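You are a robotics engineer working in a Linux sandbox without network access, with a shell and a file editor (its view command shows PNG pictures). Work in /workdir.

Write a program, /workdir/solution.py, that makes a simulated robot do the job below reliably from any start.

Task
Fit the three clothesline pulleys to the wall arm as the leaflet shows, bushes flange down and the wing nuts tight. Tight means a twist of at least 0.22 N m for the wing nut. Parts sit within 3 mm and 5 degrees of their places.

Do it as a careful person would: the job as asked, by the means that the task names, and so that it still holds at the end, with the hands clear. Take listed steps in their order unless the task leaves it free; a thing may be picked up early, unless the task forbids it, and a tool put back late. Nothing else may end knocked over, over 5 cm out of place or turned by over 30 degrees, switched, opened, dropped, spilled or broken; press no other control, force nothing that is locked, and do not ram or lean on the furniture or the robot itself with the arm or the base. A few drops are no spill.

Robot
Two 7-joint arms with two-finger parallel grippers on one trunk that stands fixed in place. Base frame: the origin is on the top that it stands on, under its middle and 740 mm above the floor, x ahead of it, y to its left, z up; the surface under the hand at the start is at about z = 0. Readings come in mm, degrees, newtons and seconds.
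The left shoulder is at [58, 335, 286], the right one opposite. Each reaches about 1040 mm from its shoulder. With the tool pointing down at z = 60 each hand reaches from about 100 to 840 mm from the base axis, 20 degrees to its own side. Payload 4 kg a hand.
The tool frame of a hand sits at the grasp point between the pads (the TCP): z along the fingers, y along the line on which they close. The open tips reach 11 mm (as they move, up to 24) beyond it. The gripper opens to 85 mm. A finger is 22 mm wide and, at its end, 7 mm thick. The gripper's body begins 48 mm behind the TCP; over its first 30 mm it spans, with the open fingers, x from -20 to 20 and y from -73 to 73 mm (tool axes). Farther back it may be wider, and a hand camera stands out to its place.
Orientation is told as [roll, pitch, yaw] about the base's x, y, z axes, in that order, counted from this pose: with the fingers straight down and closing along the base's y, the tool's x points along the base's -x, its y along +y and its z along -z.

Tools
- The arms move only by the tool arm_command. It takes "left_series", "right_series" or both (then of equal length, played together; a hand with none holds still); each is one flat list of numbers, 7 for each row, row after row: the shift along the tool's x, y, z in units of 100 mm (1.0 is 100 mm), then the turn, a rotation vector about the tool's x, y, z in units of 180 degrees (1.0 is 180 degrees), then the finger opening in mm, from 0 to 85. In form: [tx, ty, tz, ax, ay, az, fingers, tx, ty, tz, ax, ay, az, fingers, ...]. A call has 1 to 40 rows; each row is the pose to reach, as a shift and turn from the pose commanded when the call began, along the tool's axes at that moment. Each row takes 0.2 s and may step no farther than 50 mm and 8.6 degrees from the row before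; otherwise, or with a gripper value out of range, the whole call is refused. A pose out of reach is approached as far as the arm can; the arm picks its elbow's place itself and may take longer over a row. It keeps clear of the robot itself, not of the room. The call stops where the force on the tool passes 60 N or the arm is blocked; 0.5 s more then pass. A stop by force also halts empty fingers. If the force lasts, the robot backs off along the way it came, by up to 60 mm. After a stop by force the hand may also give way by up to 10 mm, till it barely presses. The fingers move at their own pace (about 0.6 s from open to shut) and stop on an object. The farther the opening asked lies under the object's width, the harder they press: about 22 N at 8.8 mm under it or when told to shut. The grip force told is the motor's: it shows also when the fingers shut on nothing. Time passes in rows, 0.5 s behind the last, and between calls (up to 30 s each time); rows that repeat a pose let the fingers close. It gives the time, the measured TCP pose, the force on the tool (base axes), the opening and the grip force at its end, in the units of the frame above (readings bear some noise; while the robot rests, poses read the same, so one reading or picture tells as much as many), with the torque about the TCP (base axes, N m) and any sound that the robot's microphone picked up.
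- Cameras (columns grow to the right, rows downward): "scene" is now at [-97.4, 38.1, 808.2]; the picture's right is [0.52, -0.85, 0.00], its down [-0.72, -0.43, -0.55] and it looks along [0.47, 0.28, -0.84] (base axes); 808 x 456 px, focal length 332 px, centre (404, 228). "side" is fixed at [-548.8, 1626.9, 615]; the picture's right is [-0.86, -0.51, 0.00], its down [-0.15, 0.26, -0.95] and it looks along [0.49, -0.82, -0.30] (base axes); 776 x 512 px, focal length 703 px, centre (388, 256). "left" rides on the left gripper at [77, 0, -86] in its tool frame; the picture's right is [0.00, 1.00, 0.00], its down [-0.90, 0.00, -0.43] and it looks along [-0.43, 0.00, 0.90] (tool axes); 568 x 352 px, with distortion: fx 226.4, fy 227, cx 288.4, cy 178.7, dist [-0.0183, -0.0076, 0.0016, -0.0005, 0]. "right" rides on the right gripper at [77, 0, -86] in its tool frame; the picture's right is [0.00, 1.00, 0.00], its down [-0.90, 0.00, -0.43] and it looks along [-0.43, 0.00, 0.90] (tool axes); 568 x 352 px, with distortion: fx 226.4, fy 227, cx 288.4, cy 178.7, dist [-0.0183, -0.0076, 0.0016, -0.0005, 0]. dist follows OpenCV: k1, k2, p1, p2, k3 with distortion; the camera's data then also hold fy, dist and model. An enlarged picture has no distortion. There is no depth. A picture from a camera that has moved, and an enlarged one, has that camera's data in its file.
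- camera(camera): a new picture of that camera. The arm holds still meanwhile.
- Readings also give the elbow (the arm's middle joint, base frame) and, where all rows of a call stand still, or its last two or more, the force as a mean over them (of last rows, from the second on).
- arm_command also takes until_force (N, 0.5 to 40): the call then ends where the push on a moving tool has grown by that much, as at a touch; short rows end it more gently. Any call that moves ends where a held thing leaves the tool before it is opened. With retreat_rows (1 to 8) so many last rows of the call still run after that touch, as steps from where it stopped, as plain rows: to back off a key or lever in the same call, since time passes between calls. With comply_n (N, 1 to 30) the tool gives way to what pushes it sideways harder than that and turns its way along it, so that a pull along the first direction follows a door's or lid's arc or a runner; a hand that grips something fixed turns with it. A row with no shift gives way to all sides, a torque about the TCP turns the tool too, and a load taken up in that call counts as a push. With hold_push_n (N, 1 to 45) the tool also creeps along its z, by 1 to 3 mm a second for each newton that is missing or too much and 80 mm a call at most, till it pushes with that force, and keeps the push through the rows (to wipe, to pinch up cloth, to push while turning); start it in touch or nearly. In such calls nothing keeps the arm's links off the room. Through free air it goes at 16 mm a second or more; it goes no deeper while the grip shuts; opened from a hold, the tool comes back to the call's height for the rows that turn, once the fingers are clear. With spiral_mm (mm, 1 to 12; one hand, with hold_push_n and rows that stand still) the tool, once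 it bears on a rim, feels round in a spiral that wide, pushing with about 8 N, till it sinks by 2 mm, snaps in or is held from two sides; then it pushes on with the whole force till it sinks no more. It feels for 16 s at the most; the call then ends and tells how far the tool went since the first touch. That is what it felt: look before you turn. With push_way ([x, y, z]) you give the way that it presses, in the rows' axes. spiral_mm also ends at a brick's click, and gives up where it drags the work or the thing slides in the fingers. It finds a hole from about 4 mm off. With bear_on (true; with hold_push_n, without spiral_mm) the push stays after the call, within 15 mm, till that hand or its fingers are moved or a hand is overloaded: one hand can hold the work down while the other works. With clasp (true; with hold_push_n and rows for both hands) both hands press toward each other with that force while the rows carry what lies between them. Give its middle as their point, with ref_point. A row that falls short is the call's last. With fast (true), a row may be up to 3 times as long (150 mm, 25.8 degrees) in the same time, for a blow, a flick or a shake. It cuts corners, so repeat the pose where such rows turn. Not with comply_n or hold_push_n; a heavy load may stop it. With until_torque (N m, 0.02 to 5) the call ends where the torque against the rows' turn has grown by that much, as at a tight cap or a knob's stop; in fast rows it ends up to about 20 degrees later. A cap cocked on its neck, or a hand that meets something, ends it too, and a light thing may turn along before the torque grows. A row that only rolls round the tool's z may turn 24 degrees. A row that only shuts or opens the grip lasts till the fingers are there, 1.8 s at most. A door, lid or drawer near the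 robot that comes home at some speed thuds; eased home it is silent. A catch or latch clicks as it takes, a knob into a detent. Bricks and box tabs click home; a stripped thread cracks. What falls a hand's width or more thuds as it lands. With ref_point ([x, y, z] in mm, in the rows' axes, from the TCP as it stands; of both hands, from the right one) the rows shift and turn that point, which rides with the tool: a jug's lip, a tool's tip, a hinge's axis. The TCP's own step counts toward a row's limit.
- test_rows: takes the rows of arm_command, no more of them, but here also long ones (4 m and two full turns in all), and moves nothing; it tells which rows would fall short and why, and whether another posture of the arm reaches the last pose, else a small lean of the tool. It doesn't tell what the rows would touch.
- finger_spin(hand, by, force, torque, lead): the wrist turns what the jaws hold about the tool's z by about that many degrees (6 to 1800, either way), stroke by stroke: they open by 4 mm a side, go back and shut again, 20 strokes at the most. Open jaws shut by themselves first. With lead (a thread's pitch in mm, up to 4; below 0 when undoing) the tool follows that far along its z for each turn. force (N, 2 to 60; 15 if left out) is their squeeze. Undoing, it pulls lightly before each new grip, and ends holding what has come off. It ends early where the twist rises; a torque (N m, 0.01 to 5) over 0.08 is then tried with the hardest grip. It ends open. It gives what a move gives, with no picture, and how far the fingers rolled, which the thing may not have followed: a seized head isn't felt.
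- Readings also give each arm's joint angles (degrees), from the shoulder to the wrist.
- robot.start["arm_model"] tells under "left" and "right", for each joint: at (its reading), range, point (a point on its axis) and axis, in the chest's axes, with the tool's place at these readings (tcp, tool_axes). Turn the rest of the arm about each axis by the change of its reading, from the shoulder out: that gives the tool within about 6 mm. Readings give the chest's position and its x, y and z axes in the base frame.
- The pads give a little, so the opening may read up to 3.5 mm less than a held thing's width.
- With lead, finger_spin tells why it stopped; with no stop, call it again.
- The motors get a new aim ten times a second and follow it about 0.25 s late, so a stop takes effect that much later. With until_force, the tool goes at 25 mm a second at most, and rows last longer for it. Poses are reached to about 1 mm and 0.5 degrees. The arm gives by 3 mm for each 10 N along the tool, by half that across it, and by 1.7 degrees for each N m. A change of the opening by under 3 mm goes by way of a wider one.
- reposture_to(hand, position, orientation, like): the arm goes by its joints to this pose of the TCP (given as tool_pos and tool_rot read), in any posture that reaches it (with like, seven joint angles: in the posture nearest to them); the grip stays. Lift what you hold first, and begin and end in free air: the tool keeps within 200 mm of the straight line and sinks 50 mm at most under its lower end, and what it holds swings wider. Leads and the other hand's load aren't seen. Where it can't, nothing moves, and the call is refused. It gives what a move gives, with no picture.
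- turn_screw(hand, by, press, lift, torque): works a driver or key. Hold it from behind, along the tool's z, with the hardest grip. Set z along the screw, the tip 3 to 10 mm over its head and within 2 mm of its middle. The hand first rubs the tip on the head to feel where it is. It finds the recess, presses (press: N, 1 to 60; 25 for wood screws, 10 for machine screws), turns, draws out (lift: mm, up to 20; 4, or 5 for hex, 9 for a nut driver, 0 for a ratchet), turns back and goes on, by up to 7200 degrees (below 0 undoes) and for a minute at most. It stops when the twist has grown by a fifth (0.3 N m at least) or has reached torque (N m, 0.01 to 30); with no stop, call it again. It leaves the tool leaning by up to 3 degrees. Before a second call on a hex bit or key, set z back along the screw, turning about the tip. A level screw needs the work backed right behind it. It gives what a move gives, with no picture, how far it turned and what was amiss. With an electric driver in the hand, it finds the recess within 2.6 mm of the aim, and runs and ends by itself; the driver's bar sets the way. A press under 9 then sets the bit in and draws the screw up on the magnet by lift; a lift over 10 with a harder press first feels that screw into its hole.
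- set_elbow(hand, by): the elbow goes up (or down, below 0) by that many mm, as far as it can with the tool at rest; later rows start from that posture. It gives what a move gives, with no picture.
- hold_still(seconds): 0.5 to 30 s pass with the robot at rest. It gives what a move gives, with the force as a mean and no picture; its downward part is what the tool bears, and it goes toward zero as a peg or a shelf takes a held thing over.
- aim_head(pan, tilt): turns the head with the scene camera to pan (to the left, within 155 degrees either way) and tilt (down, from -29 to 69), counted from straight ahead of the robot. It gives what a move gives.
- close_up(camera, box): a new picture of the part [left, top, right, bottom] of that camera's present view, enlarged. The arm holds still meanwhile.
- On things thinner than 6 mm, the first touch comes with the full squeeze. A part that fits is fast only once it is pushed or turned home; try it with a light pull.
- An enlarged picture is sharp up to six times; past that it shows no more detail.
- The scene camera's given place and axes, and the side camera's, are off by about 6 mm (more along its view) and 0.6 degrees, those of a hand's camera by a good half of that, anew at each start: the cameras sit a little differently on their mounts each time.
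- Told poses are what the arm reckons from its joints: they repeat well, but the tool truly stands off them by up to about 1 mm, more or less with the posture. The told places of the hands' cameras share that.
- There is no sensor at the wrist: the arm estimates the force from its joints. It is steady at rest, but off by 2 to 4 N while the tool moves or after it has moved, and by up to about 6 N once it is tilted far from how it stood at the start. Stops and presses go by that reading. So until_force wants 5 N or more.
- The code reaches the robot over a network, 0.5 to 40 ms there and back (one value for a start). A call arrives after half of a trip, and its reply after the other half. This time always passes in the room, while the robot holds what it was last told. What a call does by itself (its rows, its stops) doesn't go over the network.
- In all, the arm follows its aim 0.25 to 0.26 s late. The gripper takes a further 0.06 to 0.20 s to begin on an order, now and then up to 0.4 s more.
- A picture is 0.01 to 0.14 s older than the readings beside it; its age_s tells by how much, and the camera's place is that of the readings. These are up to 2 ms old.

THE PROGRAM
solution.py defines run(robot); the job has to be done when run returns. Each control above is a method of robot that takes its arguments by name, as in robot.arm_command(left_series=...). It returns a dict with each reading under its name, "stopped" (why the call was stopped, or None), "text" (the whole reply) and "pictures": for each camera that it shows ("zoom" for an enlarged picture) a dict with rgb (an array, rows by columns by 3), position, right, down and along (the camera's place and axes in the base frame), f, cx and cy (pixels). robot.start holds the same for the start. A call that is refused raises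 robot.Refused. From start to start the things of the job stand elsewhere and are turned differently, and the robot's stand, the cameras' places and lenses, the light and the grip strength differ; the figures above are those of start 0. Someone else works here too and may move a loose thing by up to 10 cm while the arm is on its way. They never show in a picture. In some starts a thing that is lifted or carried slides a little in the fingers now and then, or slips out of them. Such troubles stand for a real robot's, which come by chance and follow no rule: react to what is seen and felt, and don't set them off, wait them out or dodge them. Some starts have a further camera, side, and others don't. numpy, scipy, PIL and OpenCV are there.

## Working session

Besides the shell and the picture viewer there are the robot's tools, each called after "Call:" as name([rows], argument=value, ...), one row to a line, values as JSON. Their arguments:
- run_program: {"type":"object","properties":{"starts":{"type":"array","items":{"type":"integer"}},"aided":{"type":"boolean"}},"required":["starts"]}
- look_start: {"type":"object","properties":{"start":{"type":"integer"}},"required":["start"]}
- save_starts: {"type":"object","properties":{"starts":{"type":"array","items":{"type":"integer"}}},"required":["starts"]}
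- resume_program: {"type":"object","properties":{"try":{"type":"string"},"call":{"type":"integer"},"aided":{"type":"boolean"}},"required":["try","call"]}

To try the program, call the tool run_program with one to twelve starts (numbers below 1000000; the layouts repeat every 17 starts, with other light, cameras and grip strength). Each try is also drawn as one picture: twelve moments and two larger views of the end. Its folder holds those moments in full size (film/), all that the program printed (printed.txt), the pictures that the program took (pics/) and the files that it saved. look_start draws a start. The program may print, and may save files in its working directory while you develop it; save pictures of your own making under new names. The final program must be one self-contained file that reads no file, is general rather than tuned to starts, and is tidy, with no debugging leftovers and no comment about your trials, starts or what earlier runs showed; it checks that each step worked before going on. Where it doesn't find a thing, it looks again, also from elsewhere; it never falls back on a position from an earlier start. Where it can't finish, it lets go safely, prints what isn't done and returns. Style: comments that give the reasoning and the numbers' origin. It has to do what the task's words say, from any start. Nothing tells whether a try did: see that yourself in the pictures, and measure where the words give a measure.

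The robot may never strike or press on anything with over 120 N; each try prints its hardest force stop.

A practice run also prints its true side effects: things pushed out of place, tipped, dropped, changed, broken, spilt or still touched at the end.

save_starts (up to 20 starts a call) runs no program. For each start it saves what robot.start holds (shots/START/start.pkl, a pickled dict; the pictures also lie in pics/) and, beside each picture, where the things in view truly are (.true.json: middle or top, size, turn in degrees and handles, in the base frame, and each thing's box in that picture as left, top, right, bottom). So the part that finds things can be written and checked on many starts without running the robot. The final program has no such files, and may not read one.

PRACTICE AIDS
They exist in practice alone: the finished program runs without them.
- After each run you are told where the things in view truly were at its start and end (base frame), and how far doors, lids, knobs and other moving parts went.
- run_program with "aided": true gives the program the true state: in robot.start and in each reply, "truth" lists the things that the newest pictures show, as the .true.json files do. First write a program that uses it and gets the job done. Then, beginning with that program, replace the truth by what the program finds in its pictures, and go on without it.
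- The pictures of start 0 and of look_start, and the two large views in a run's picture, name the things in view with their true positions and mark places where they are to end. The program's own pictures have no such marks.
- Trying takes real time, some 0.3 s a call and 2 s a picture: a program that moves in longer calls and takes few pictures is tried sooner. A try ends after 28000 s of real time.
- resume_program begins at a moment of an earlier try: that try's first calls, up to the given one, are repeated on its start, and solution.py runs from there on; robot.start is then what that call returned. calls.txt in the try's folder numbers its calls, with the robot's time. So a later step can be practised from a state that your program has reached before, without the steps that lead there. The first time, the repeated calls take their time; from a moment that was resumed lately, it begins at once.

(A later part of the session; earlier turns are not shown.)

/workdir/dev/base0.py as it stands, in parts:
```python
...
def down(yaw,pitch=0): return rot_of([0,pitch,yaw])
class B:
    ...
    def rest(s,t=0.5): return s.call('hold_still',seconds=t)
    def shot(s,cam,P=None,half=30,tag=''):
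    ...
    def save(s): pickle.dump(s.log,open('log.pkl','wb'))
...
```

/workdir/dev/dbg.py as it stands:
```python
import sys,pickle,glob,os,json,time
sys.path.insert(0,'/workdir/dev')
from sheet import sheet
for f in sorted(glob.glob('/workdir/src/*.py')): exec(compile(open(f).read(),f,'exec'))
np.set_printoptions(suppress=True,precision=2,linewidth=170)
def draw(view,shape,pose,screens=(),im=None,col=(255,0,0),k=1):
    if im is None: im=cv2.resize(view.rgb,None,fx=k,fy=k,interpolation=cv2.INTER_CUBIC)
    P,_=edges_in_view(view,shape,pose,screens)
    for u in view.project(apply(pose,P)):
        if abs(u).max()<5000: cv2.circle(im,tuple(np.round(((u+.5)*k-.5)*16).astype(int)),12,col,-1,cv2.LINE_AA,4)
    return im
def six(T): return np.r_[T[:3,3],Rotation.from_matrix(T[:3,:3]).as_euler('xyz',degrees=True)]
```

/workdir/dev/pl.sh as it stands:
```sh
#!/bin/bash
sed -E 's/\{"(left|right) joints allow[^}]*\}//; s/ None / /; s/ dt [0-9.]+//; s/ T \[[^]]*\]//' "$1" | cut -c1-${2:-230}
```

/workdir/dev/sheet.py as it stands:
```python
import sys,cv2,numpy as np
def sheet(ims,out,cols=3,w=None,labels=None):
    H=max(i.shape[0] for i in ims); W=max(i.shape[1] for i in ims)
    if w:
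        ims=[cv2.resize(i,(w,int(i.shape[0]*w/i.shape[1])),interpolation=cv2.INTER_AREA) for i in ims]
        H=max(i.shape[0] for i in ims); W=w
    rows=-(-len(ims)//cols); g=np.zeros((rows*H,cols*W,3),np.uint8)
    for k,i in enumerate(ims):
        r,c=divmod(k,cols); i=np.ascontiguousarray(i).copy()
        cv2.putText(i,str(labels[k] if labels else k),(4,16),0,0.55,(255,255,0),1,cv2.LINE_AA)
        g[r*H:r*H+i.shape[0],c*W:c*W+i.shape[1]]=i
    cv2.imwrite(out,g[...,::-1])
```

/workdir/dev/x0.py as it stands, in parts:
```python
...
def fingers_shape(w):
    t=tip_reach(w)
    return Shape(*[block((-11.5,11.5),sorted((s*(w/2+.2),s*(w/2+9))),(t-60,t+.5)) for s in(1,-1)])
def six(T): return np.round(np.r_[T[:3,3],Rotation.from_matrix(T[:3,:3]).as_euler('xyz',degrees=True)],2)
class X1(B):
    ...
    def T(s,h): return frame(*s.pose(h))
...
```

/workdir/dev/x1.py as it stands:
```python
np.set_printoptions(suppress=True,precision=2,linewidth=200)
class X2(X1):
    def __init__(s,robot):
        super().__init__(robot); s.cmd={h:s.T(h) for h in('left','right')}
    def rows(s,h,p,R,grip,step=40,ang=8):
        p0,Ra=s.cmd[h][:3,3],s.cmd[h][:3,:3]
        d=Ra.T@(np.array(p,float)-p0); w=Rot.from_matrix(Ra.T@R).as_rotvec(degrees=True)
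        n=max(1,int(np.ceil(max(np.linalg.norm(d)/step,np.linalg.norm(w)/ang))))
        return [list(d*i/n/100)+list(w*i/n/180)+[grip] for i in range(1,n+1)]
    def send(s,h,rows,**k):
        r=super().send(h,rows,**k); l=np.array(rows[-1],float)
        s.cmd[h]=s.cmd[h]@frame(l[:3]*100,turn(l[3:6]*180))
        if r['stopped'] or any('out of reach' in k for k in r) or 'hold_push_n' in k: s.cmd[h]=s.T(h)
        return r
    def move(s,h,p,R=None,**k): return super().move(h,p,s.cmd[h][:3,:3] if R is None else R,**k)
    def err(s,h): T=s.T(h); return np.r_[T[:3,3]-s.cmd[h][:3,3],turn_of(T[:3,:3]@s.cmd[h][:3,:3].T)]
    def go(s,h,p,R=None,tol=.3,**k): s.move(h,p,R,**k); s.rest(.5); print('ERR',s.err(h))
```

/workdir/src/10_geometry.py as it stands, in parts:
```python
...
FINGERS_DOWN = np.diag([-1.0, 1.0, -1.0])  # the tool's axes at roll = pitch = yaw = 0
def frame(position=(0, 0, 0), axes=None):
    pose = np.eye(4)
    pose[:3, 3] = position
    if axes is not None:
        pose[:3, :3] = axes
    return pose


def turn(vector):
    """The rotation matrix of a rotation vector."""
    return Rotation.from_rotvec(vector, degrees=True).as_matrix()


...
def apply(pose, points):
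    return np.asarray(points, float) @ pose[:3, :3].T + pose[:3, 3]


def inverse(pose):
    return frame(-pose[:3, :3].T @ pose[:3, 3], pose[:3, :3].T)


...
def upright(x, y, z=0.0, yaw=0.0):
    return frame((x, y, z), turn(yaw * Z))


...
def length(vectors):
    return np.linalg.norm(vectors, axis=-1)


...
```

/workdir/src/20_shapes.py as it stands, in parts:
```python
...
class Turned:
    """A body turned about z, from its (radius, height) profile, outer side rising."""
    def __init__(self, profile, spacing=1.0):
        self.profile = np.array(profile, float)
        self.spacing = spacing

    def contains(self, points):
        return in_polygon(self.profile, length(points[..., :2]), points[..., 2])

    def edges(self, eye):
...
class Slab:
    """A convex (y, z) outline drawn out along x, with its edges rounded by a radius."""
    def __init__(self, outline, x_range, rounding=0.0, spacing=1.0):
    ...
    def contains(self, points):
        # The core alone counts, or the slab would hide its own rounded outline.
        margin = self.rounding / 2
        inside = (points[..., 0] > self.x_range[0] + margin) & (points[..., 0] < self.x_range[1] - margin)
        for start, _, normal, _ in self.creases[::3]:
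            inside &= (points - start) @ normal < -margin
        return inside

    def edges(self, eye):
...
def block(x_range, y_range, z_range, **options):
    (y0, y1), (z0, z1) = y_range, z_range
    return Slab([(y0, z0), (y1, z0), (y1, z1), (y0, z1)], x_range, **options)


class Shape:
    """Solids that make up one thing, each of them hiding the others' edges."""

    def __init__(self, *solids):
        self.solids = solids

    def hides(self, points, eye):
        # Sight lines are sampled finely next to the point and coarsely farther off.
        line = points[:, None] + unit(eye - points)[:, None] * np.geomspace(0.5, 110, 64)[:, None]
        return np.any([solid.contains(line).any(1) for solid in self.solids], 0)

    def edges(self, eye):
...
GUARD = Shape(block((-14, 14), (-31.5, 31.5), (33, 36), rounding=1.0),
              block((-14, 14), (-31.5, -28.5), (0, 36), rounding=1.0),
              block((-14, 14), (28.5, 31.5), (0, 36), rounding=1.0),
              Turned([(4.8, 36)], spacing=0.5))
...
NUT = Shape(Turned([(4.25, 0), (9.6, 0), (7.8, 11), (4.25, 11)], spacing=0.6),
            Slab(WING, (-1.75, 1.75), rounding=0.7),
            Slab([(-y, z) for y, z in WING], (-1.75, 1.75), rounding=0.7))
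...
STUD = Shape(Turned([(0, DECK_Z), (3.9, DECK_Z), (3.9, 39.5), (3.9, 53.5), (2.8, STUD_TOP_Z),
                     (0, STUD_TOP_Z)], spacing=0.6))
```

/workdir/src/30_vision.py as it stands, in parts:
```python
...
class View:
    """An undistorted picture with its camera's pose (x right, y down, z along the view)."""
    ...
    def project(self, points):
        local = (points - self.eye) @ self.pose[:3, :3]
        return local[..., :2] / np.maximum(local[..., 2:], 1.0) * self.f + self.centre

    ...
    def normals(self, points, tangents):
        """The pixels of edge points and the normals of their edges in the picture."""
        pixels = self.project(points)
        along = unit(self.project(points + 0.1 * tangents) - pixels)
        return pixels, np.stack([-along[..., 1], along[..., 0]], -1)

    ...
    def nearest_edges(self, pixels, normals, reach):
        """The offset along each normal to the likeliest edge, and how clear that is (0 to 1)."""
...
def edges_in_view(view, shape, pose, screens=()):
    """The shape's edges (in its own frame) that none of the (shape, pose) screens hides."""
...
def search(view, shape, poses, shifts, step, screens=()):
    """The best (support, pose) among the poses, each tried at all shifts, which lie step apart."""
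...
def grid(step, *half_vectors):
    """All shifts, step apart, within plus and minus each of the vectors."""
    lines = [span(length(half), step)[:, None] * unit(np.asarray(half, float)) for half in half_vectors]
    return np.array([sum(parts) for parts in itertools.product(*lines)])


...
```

```bash
cd /workdir; ls runs; dev/pl.sh runs/005*/printed.txt | sed -E 's/ q \[[^]]*\]//' | grep -v "^move.*op 8[0-9]"
```

```text
002_start0
003_start0
004_start0
005_start0
first [-0.7   0.5   0.   -0.2  -0.09  0.1 ] [-0.3   0.4   0.5  -0.13 -0.16  0.1 ]
zero [-0.3   0.4   0.4  -0.06 -0.08  0.2 ] [-0.3   0.4   0.4  -0.06 -0.08  0.2 ]
zero [-0.3   0.4   0.4  -0.06 -0.08  0.2 ] [-0.3   0.4   0.4  -0.13 -0.16  0.2 ]
up [-0.1   0.7   0.3  -0.05 -0.22  0.2 ] [-0.1   0.6  -0.2  -0.06 -0.08  0.2 ]
down [ 0.1   0.2   0.   -0.14 -0.01  0.1 ] [ 0.1   0.2  -0.1  -0.13 -0.16  0.1 ]
up [ 0.3   0.6   0.7  -0.05 -0.22  0.2 ] [ 0.1   0.5   0.1  -0.06 -0.08  0.2 ]
down [-0.1   0.2  -0.2  -0.14 -0.01  0.1 ] [-0.1   0.3   0.3  -0.13 -0.16  0.1 ]
up [-0.2   0.3   0.1  -0.13 -0.16  0.2 ] [-0.2   0.2  -0.1  -0.06 -0.08  0.2 ]
down [-0.5   0.1  -0.4  -0.14 -0.02  0.2 ] [-0.4   0.   -0.1  -0.13 -0.16  0.1 ]
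x+.3 [-0.7   0.   -0.2  -0.06 -0.08  0.2 ] [-0.7   0.   -0.2  -0.06 -0.08  0.1 ]
x+.3 [ 0.1   0.8  -0.5  -0.06 -0.08  0.1 ] [ 0.1   0.7  -0.5  -0.06 -0.08  0.1 ]
x+.3 [-0.2   0.7  -0.5  -0.13 -0.16  0.1 ] [-0.2   0.7  -0.5  -0.13 -0.16  0.1 ]
x+.3 [-0.5   0.7  -0.5  -0.13 -0.16  0.1 ] [-0.5   0.7  -0.5  -0.13 -0.16  0.2 ]
x-.3 [-0.2   0.7  -0.5  -0.13 -0.16  0.1 ] [-0.2   0.7  -0.5  -0.13 -0.16  0.1 ]
x-.3 [ 0.1   0.7  -0.5  -0.06 -0.08  0.1 ] [ 0.1   0.7  -0.5  -0.06 -0.08  0.1 ]
x-.3 [ 0.3   0.7  -0.5  -0.06 -0.08  0.1 ] [ 0.4   0.7  -0.5  -0.13 -0.16  0.1 ]
x-.3 [-0.2  -0.1  -0.5  -0.13 -0.16  0.2 ] [-0.1   0.   -0.4  -0.13 -0.16  0.1 ]
z-1 [-0.1   0.    0.5  -0.06 -0.08  0.1 ] [-0.1   0.    0.6  -0.13 -0.16  0.1 ]
z-1 [ 0.    0.4   0.1  -0.13 -0.16  0.2 ] [ 0.    0.4   0.1  -0.06 -0.08  0.2 ]
z-1 [-0.1   0.3   0.1  -0.06 -0.08  0.2 ] [ 0.    0.3   0.2  -0.06 -0.08  0.1 ]
z-5 slow [-0.5   0.3   0.   -0.06 -0.08  0.2 ] [-0.4   0.4   0.2  -0.13 -0.16  0.2 ]
z-5 slow [-0.2  -0.1   0.2  -0.06 -0.08  0.1 ] [-0.1   0.    0.4  -0.13 -0.16  0.1 ]
z-5 slow [-0.2   0.5  -0.1  -0.06 -0.08  0.2 ] [-0.2   0.4   0.   -0.13 -0.16  0.1 ]
z-5 force [ 0.1   0.2   0.3  -0.06 -0.08  0.2 ] [ 0.2   0.2   0.5  -0.13 -0.16  0.2 ]
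z-5 force [ 0.    0.3  -0.4  -0.06 -0.08  0.2 ] [ 0.1   0.2  -0.1  -0.13 -0.16  0.2 ]
z-5 force [ 0.    0.4  -0.2  -0.14 -0.01  0.1 ] [ 0.2   0.5   0.3  -0.13 -0.16  0.1 ]
SEE cal 0.63 0.62 0.66 [413.43 -69.97   2.9   -0.07  -1.46 -39.89]
SEE cal 0.56 0.7 0.72 [417.49 -65.94   2.97  -1.62   0.06 -38.66]
SEE cal 0.65 0.67 0.72 [422.15 -69.99   3.48  -0.32   1.48 -39.56]
CAL [  2.71   1.6    4.23  -0.     0.01  -0.   417.7  -70.05] [-0.01  0.15 -0.21 -0.16 -0.15 -0.15  0.17 -0.    0.38]
SEE guard 0.74 0.53 0.71 [ 187.24 -103.27   -1.44    0.11    0.78   -0.63]
ERR [ 0.46  0.47 -0.09 -0.3   0.    0.23]
fingers 0 | t 153.8 [187.7, -102.7, 29.9] [-0.3, 0.0, -0.4] F [-0.4, -0.4, -0.1] op 63.3 22.1 
held [   0.46   -0.41   31.35 -179.59   -0.78 -179.77]
move [ 187.2 -103.3  140. ] | t 154.9 [187.7, -102.7, 139.9] [-0.3, 0.0, -0.4] F [1.5, -1.3, -1.1] op 63.3 21.4 
move [352.1  81.1 140. ] | t 157.6 [352.1, 81.5, 139.7] [0.0, 0.0, -84.7] F [0.2, -0.8, -0.6] op 63.3 22.0 
move [352.1  81.1 101.3] | t 158.5 [352.0, 81.0, 101.5] [0.0, 0.0, -84.7] F [0.4, 0.1, -0.3] op 63.3 22.7 
SEE guardtarget 0.69 0.65 0.7 [349.47 127.75   0.21   0.05  -0.27   7.16]
move [349.5 127.7 101.3] | t 160.7 [349.3, 127.6, 101.0] [0.0, 0.0, -84.7] F [0.3, -1.3, -0.7] op 63.3 21.8 
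SEE guardheld 0.6 0.53 0.58 [349.29 127.87  70.24   1.15   2.07 -84.27]
held [   0.37    0.03   31.26 -178.85   -2.07  179.57]
move [350.  128.6  57.3] | t 163.0 [349.7, 128.7, 56.7] [0.0, 0.0, -84.6] F [-0.2, -0.2, -0.5] op 63.3 21.6 
ERR [-0.12  0.08 -0.19 -0.    0.    0.3 ]
move [350.  128.6  37.3] | t 165.2 [350.0, 129.2, 53.8] [0.0, 0.0, -84.7] F [0.6, -0.6, -0.8] op 63.3 21.9 stopped in row 4 (right hand): the force on the tool changed by as much as wa
rest | t 166.3 [350.1, 129.2, 53.8] [0.0, 0.0, -84.7] F [0.8, -1.0, -1.4] op 63.3 21.7 {}
part z [349.55 128.32  55.51]
fingers 80 | t 167.2 [350.2, 129.2, 53.7] [0.0, 0.0, -85.0] F [0.2, 0.2, -0.4] op 80.4 0.1 
SEE guard set 0.32 0.3 0.32 [350.59 129.74  12.87   0.04  -0.81 -85.89]
move [418. -70. 140.] | t 171.8 [416.0, -71.1, 139.6] [0.3, 0.0, -39.3] F [-0.4, -0.7, -1.1] op 61.2 0.0 
move [418. -70.  65.] | t 172.7 [417.3, -70.7, 64.2] [0.0, -0.1, -39.5] F [0.5, 0.6, -0.2] op 61.2 0.1 
SEE nut 0.59 0.62 0.65 [417.52 -69.75  -0.03   0.04  -0.5  -40.04]
move [417.5 -69.7  30. ] | t 175.0 [416.8, -70.1, 29.9] [-0.1, 0.0, -40.3] F [0.7, 0.0, -0.8] op 61.2 0.0 
ERR [-1.52 -0.75 -0.35 -0.06 -0.08 -0.26]
fingers 0 | t 177.4 [416.1, -70.5, 29.8] [0.0, -0.1, -40.3] F [-0.6, 0.0, -0.2] op 40.5 21.6 
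held [  -0.54    1.49   29.83 -179.96    0.4   179.74]
move [417.5 -69.7 140. ] | t 178.5 [416.4, -70.4, 140.0] [0.0, 0.0, -40.4] F [-0.2, 0.0, -1.2] op 40.5 21.5 
move [390.5 110.5 140. ] | t 180.8 [390.7, 109.1, 140.0] [-0.1, 0.2, -20.4] F [1.1, 0.0, -1.5] op 40.5 22.0 
move [390.5 110.5  99.8] | t 181.7 [390.2, 109.8, 100.4] [-0.1, 0.1, -20.4] F [0.3, -0.3, 0.2] op 40.5 21.7 
SEE nuttarget 0.3 0.36 0.36 [348.62 127.98   0.12   0.1   -0.02  -0.  ]
move [348.6 128.   99.8] | t 184.5 [348.9, 127.6, 99.8] [-0.1, 0.2, -20.4] F [1.2, -2.0, -0.1] op 40.5 21.6 
SEE nutheld 0.72 0.74 0.74 [349.36 127.37  70.05  -0.6   -0.6  -20.08]
held [ -0.49   0.05  29.75 179.5    0.8  179.68]
move [348.1 128.1  88.7] | t 186.4 [347.9, 128.2, 89.0] [0.0, 0.2, -20.4] F [0.3, 0.2, -0.4] op 40.5 21.0 
ERR [-0.04 -0.3   0.25 -0.02  0.22 -0.4 ]
st [348.62 127.98] off [  0.48  -0.12 -29.75] {'left': array([[1., 0., 0., 0.],
       [0., 1., 0., 0.],
       [0., 0., 1., 0.],
       [0., 0., 0., 1.]]), 'right': array([[ 1.  ,  0.  ,  0.  ,  2.71],
       [-0.  ,  1.  ,  0.  ,  1.6 ],
       [-0.  , -0.  ,  1.  ,  4.23],
       [ 0.  ,  0.  ,  0.  ,  1.  ]])}
move [348.1 128.1  74.7] | t 188.5 [348.0, 127.8, 89.0] [-0.1, 0.2, -20.4] F [0.3, -1.5, 0.9] op 40.5 21.5 stopped in row 3 (right hand): the force on the tool changed by as much as wa
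rest | t 189.5 [348.1, 127.9, 89.0] [-0.1, 0.2, -20.4] F [0.9, -1.5, 0.8] op 40.5 21.7 {}
part z [348.58 127.78  59.25]
```

```bash
cd /workdir; cat > dev/t3.py <<'EOF'
exec(open('/workdir/dev/dbg.py').read())
L=pickle.load(open('runs/005_start0/log.pkl','rb'))
ims=[];lab=[]
for l in L:
    sh={'guardtarget':STUD,'guardheld':GUARD,'nutheld':NUT,'nuttarget':STUD}.get(l['tag'])
    if sh: ims.append(draw(View(l['pic'],l['mount']),sh,l['pose'])); lab.append(l['tag'])
    if l['tag'] in('guard set',) or l['cam']=='side': ims.append(cv2.resize(l['pic']['rgb'],(568,351))); lab.append(l['tag'])
sheet(ims,'tmp/a.png',3,labels=lab)
EOF
python3 dev/t3.py
```

```text
(no output)
```

View /workdir/tmp/a.png

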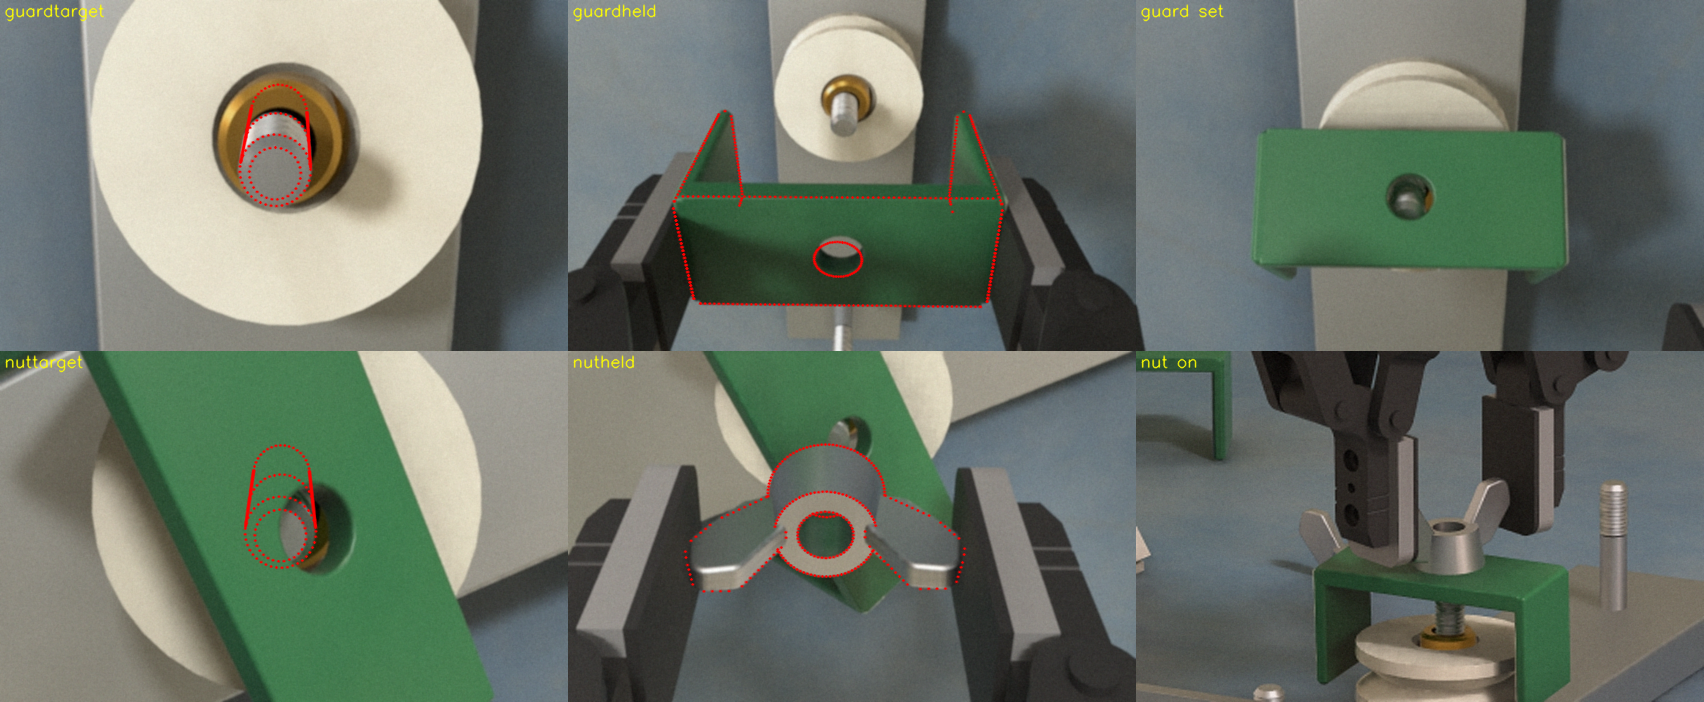

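```bash
cd /workdir; cat > dev/shapefit.py <<'EOF'
from scipy.spatial import cKDTree
def shapefit(obs,mk,d0,fixed=(),reach=(4,3,2.5,2,2),out=None,dprior=1.,k=1):
    """obs: list of (view,pose,leeway,screens)"""
    keys=[a for a in d0 if a not in fixed]; x=np.r_[[d0[a] for a in keys],np.zeros(6*len(obs))].astype(float); x0=x.copy(); n=len(keys)
    def shape(x): return mk({**d0,**dict(zip(keys,x))})
    def pose(x,i): c=x[n+6*i:][:6]; p=obs[i][1]; return frame(p[:3,3]+c[:3],turn(c[3:])@p[:3,:3])
    def proj(sh,x,i):
        v=obs[i][0]; T=pose(x,i); P,t=edges_in_view(v,sh,T,obs[i][3]); uv,nn=v.normals(apply(T,P),t@T[:3,:3].T); return P,t,uv,nn
    for w in reach:
        sh=shape(x); J=[];r=[];W=[]
        shs=[shape(x+.02*np.eye(len(x))[j]) for j in range(n)]
        for i,o in enumerate(obs):
            v=o[0]; P,t,uv,nn=proj(sh,x,i); off,c=v.nearest_edges(uv,nn,w); Ji=np.zeros((len(P),len(x))); T=pose(x,i)
            for j in range(n):
                P2,t2=shs[j].edges(apply(inverse(T),v.eye)); d,ix=cKDTree(np.c_[P2,t2]).query(np.c_[P,t]); D=P2[ix]-P; D-=t2[ix]*(D*t2[ix]).sum(1)[:,None]; D[length(D)>.08]=0
                Ji[:,j]=((v.project(apply(T,P+D))-uv)*nn).sum(1)/.02
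            for j in range(6):
                Ji[:,n+6*i+j]=((v.project(apply(pose(x+.01*np.eye(len(x))[n+6*i+j],i),P))-uv)*nn).sum(1)/.01
            J.append(Ji); r.append(off); W.append(c*20/len(P)/.09)
        J=np.vstack(J);r=np.concatenate(r);W=np.concatenate(W); F=1/np.square(np.r_[[dprior]*n,np.concatenate([o[2] for o in obs])]); dx=np.zeros(len(x))
        for _ in range(6):
            ww=W/(1+(3*(r-J@dx)/w)**2); dx=np.linalg.solve(J.T*ww@J+np.diag(F),J.T@(ww*r)-F*(x-x0))
        x=x+dx
    print({a:round(float(b),2) for a,b in zip(keys,x)},'median miss %.3f'%np.median(abs(r)))
    if out: sheet([draw(obs[i][0],shape(x),pose(x,i),obs[i][3],k=k) for i in out],'tmp/a.png',3)
    return {**d0,**dict(zip(keys,x))},x[n:].reshape(-1,6),[pose(x,i) for i in range(len(obs))]
EOF
cat > dev/t4.py <<'EOF'
exec(open('/workdir/dev/dbg.py').read()); exec(open('dev/shapefit.py').read())
exec(open('dev/x0.py').read().split('def six')[0])
L3=pickle.load(open('runs/003_start0/log.pkl','rb'));L5=pickle.load(open('runs/005_start0/log.pkl','rb'))
def toolof(l): h=l['cam']; return frame(l['r'][h+'_tool_pos'],Rotation.from_euler('xyz',l['r'][h+'_tool_rot'],degrees=True).as_matrix()@FINGERS_DOWN)
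M=L5[-3]['mount'] if 'mount' in L5[-3] else None
M=[l for l in L5 if l['tag']=='guard'][0]['mount']
def guard(d):
    a,t,w,r=d['a'],d['t'],d['w'],d['r']
    return Shape(block((-w,w),(-a,a),(36-d['tt'],36),rounding=r),block((-w,w),(-a,-a+t),(0,36),rounding=d['r2']),block((-w,w),(a-t,a),(0,36),rounding=d['r2']),Turned([(d['b'],36)],spacing=.5))
d=dict(a=31.5,t=3.5,tt=4.7,w=14,r=.8,r2=.8,b=4.8)
obs=[]
for l in [L3[19],L3[20],L3[21]]+[l for l in L5 if l['tag'] in('guard','guardheld')]:
    v=View(l['pic'],M); scr=[(fingers_shape(l['r']['right_opening']),toolof(l))]
    p=upright(187,-103) if l['tag']=='guard' else upright(349.3,127.7,71.1,-84.7)
    s,p=search(v,guard(d),[p],grid(.3,3*X,3*Y),.3,scr); print(s,six(p)); obs.append((v,p,(9,9,3,1,1,3),scr))
d,c,ps=shapefit(obs,guard,d,fixed=['a'],out=[0,2,4]); print(np.array([six(p) for p in ps]))
l=[l for l in L5 if l['tag']=='guardheld'][0]
cv2.imwrite('tmp/b.png',np.hstack([cv2.resize(l['pic']['rgb'][90:330,90:330],None,fx=3,fy=3,interpolation=cv2.INTER_CUBIC),cv2.resize(L3[20]['pic']['rgb'][0:240,100:340],None,fx=3,fy=3,interpolation=cv2.INTER_CUBIC)])[...,::-1])
EOF
python3 dev/t4.py
```

```text
0.587520275151822 [ 186.1 -103.3    0.     0.     0.     0. ]
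0.5433376981921244 [ 186.4 -103.6    0.     0.     0.     0. ]
0.5638042012127061 [ 186.4 -103.3    0.     0.     0.     0. ]
0.6004641222547082 [ 186.1 -103.6    0.     0.     0.     0. ]
0.5829804203957623 [349.3 128.6  71.1   0.    0.  -84.7]
{'t': 3.61, 'tt': 4.95, 'w': 14.31, 'r': 1.26, 'r2': 1.6, 'b': 4.77} median miss 0.327
[[ 187.59 -103.27   -1.43   -0.08   -0.86   -0.55]
 [ 187.07 -103.34   -1.01   -0.66   -0.26   -0.57]
 [ 186.51 -100.49   -3.25    0.85   -0.05   -0.58]
 [ 187.42 -103.36   -1.19   -0.12   -0.86   -0.59]
 [ 349.21  127.32   70.56    0.1    -1.08  -85.22]]
```

View /workdir/tmp/b.png

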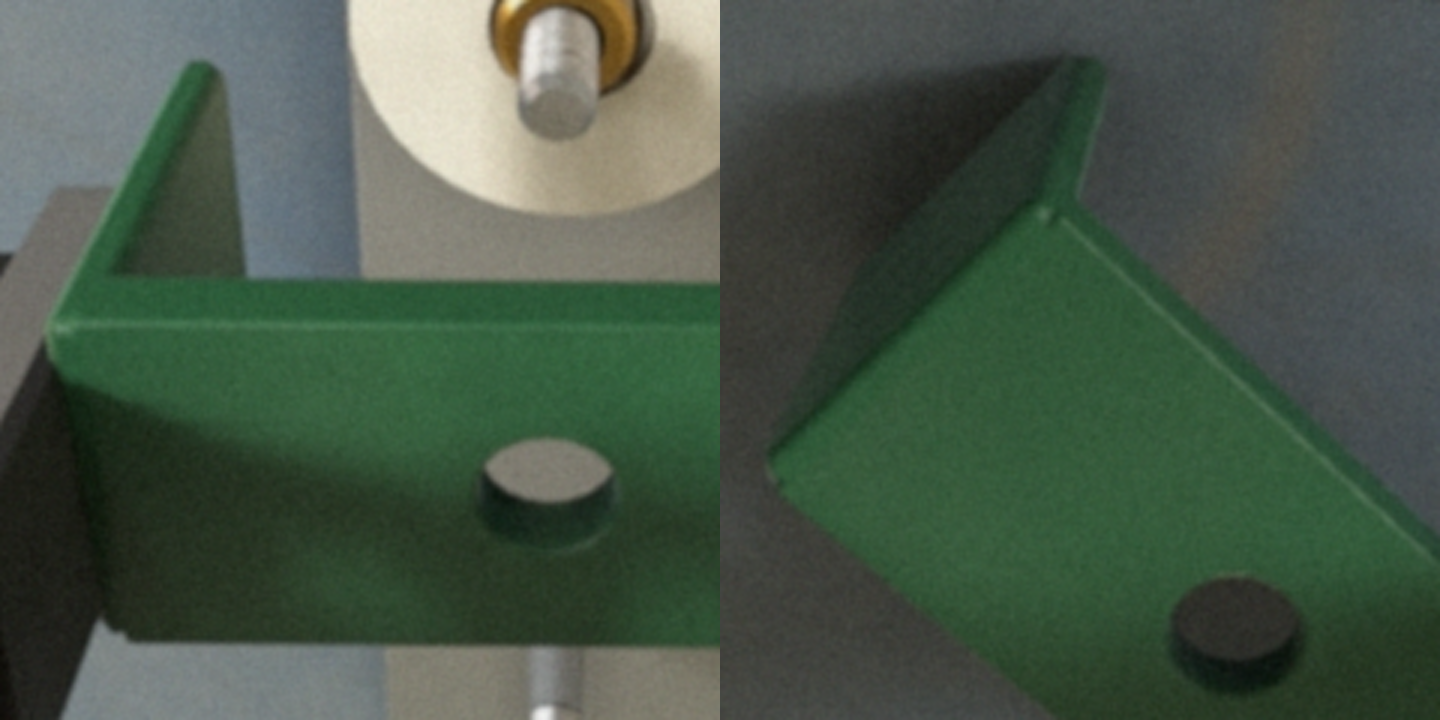

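```bash
cd /workdir; cat > dev/e4.py <<'EOF'
def run(robot):
    b=X2(robot); h='left'; b.show=lambda *a:None
    b.mount['left']=frame((0.07,-0.32,4.64))
    def views(P,tag,half,yaws,mid):
        for k,y in enumerate(yaws):
            R=down(y)
            b.move(h,[P[0],P[1],80] +R[:,0]*[0,25,-30,25,0][k]*1.0-[0,0,[15,15,0,10,25][k]],R); b.rest(.5)
            b.shot(h,[P[0],P[1],mid],half,tag); b.log[-1]['mount']=b.mount[h]
    b.move('right',[500,-330,255])
    b.move(h,[418,-70,150],down(60),grip=85)
    views([418,-70],'nut',20,(51,141,141,186,231),11)
    b.move(h,[418,-70,150],down(90))
    b.move(h,[187,-103,150],down(45))
    views([187,-103],'guard',36,(0,0,45,90,180),22)
    b.move(h,[187,-103,150],down(90))
    b.move(h,[350,400,200],down(95))
    b.save()
EOF
cat src/[123]0*.py dev/base0.py dev/x0.py dev/x1.py dev/e4.py > solution.py
```

```text
(no output)
```

Call:
resume_program(try="004_start0", call=75, aided=true)

```text
start 0: the program ran to its end; ended at 127 s after 36 calls; force stops 0; side effects: none; picture: runs/006_start0/film.png
truly, at the start (base frame, mm): wall arm middle [347.0, 150.0, 40.0], turned -85.0 degrees; flanged bush middle [230.0, 282.0, 12.0], turned 63.0 degrees; pulley sheave middle [348.0, 453.0, 9.0], turned -9.0 degrees; line guard middle [187.0, -103.0, 18.0], turned 0.0 degrees; flanged bush middle [142.0, 301.0, 12.0], turned 128.0 degrees; pulley sheave middle [193.0, 619.0, 9.0], turned 165.0 degrees; line guard middle [596.0, -91.0, 18.0], turned -62.0 degrees; flanged bush middle [507.0, 620.0, 12.0], turned 145.0 degrees; pulley sheave middle [386.0, 561.0, 9.0], turned -45.0 degrees; line guard middle [273.0, -241.0, 18.0], turned 129.0 degrees; wing nut middle [195.0, -216.0, 11.0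], turned 161.0 degrees; wing nut middle [457.0, -3.0, 11.0], turned 179.0 degrees; wing nut middle [418.0, -70.0, 11.0], turned -129.0 degrees; leaflet middle [616.0, 226.0, 133.0], turned -91.0 degrees
truly, at the end (base frame, mm): wall arm middle [347.0, 150.0, 40.0], turned -85.0 degrees; flanged bush middle [230.0, 282.0, 12.0], turned 63.0 degrees; pulley sheave middle [350.0, 128.0, 28.0], turned -10.0 degrees; line guard middle [187.0, -103.0, 18.0], turned 0.0 degrees; flanged bush middle [142.0, 301.0, 12.0], turned 128.0 degrees; pulley sheave middle [193.0, 619.0, 9.0], turned 165.0 degrees; line guard middle [596.0, -91.0, 18.0], turned -62.0 degrees; flanged bush middle [349.0, 128.0, 28.0], turned 118.0 degrees; pulley sheave middle [386.0, 561.0, 9.0], turned -45.0 degrees; line guard middle [273.0, -241.0, 18.0], turned 129.0 degrees; wing nut middle [195.0, -216.0, 11.0], turned 161.0 degrees; wing nut middle [457.0, -3.0, 11.0], turned 179.0 degrees; wing nut middle [418.0, -70.0, 11.0], turned -129.0 degrees; leaflet middle [616.0, 226.0, 133.0], turned -91.0 degrees
```

```bash
cd /workdir; python3 -c "
import pickle,sys; sys.path.insert(0,'dev')
from sheet import sheet
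L=pickle.load(open('runs/006_start0/log.pkl','rb'))
sheet([L[i]['pic']['rgb'] for i in (0,1,3,6,7,8)],'tmp/a.png',3)"
```

```text
(no output)
```

View /workdir/tmp/a.png

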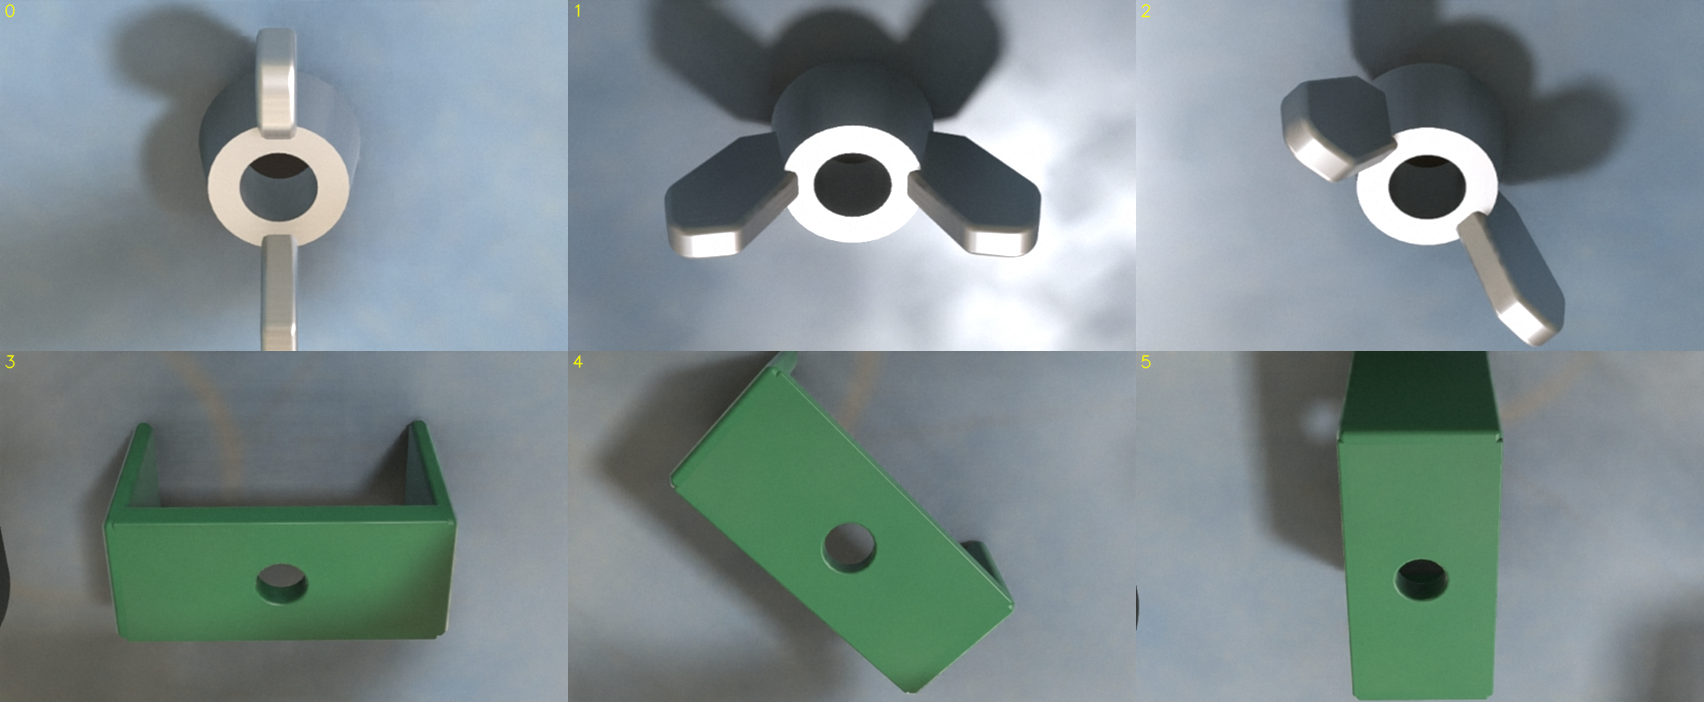

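```bash
cd /workdir; python3 - <<'EOF'
s=open('src/20_shapes.py').read()
s=s.replace('''    def __init__(self, *solids):
        self.solids = solids
''','''    def __init__(self, *solids, bore=0.0):
        self.solids = solids
        self.bore = bore  # the radius of a hole along z through all of them
''').replace('''        return np.any([solid.contains(line).any(1) for solid in self.solids], 0)
''','''        solid = np.any([solid.contains(line) for solid in self.solids], 0)
        return (solid & (length(line[..., :2]) >= self.bore)).any(1)
''')
open('src/20_shapes.py','w').write(s)
EOF
cat > dev/t4.py <<'EOF'
exec(open('/workdir/dev/dbg.py').read()); exec(open('dev/shapefit.py').read())
L=pickle.load(open('runs/006_start0/log.pkl','rb'))
def guard(d):
    a,t,w,r=d['a'],d['t'],d['w'],d['r']; H=d['H']
    return Shape(block((-w,w),(-a+1,a-1),(H-d['tt'],H),rounding=r),block((-w,w),(-a,-a+t),(0,H),rounding=d['r2']),block((-w,w),(a-t,a),(0,H),rounding=d['r2']),Turned([(d['b'],H-d['c'])],spacing=.5),Turned([(d['b'],H-d['tt']+d['c'])],spacing=.5),bore=d['b'])
d=dict(a=31.5,t=3.5,tt=5,w=14,r=.8,r2=1.2,b=4.7,c=.3,H=36)
obs=[]
for l in L[5:]:
    v=View(l['pic'],l['mount']); s,p=search(v,guard(d),[upright(187,-103,0,-.5)],grid(.3,3*X,3*Y),.3); obs.append((v,p,(9,9,.2,.1,.1,3),()))
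d,c,ps=shapefit(obs,guard,d,out=[1,2,3]); print(np.array([six(p) for p in ps])); a=cv2.imread('tmp/a.png')
def nut(d):
    W=[(d['y0'],d['z0']),(d['y1'],d['z1']),(d['y2'],d['z2']),(d['y3'],d['z3']),(d['y4'],d['z4']),(d['y5'],d['z5']),(d['y6'],d['z6'])]
    return Shape(Turned([(d['b'],0),(d['R'],0),(d['r'],d['h']),(d['b'],d['h'])],spacing=.6),Slab(W,(-d['w'],d['w']),rounding=d['rr']),Slab([(-y,z) for y,z in W],(-d['w'],d['w']),rounding=d['rr']))
d=dict(b=4.3,R=9.6,r=7.8,h=11,w=1.75,rr=.7,y0=5.7,z0=11,y1=7,z1=3,y2=13,z2=4,y3=20.3,z3=13,y4=20.5,z4=17,y5=18,z5=22,y6=13,z6=22)
obs=[]
for l in L[:5]:
    v=View(l['pic'],l['mount']); s,p=search(v,NUT,[upright(418,-70,0,-39.3)],grid(.3,3*X,3*Y),.3); obs.append((v,p,(9,9,.2,.1,.1,3),()))
d,c,ps=shapefit(obs,nut,d,out=[0,1,3],reach=(8,8,6,4,3,3,2,2),fixed=['y1','z1']); print(np.array([six(p) for p in ps]))
cv2.imwrite('tmp/a.png',np.vstack([a,cv2.imread('tmp/a.png')]))
EOF
python3 dev/t4.py
```

```text
{'a': 31.66, 't': 4.45, 'tt': 4.19, 'w': 13.8, 'r': -0.16, 'r2': 3.67, 'b': 4.74, 'c': -0.24, 'H': 36.62} median miss 0.285
[[ 185.19 -104.53    0.03   -0.12    0.02    0.34]
 [ 185.12 -104.69   -0.13   -0.09   -0.07    0.36]
 [ 185.68 -104.7    -0.17   -0.08    0.05    0.25]
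 [ 185.88 -105.35   -0.03   -0.      0.02    0.3 ]
 [ 187.06 -104.68    0.36   -0.04   -0.02    0.23]]
{'b': 4.3, 'R': 9.55, 'r': 7.86, 'h': 10.98, 'w': 1.98, 'rr': 0.7, 'y0': 6.02, 'z0': 10.93, 'y2': 12.73, 'z2': 3.64, 'y3': 20.41, 'z3': 13.94, 'y4': 19.92, 'z4': 17.94, 'y5': 18.65, 'z5': 21.35, 'y6': 12.16, 'z6': 21.07} median miss 0.173
[[417.55 -71.03  -0.05  -0.02   0.02 -39.13]
 [417.34 -71.03   0.14   0.02   0.04 -38.82]
 [417.36 -71.24  -0.03   0.     0.06 -38.81]
 [417.34 -71.21  -0.     0.02   0.   -38.95]
 [417.69 -71.29  -0.06   0.01   0.03 -38.62]]
```

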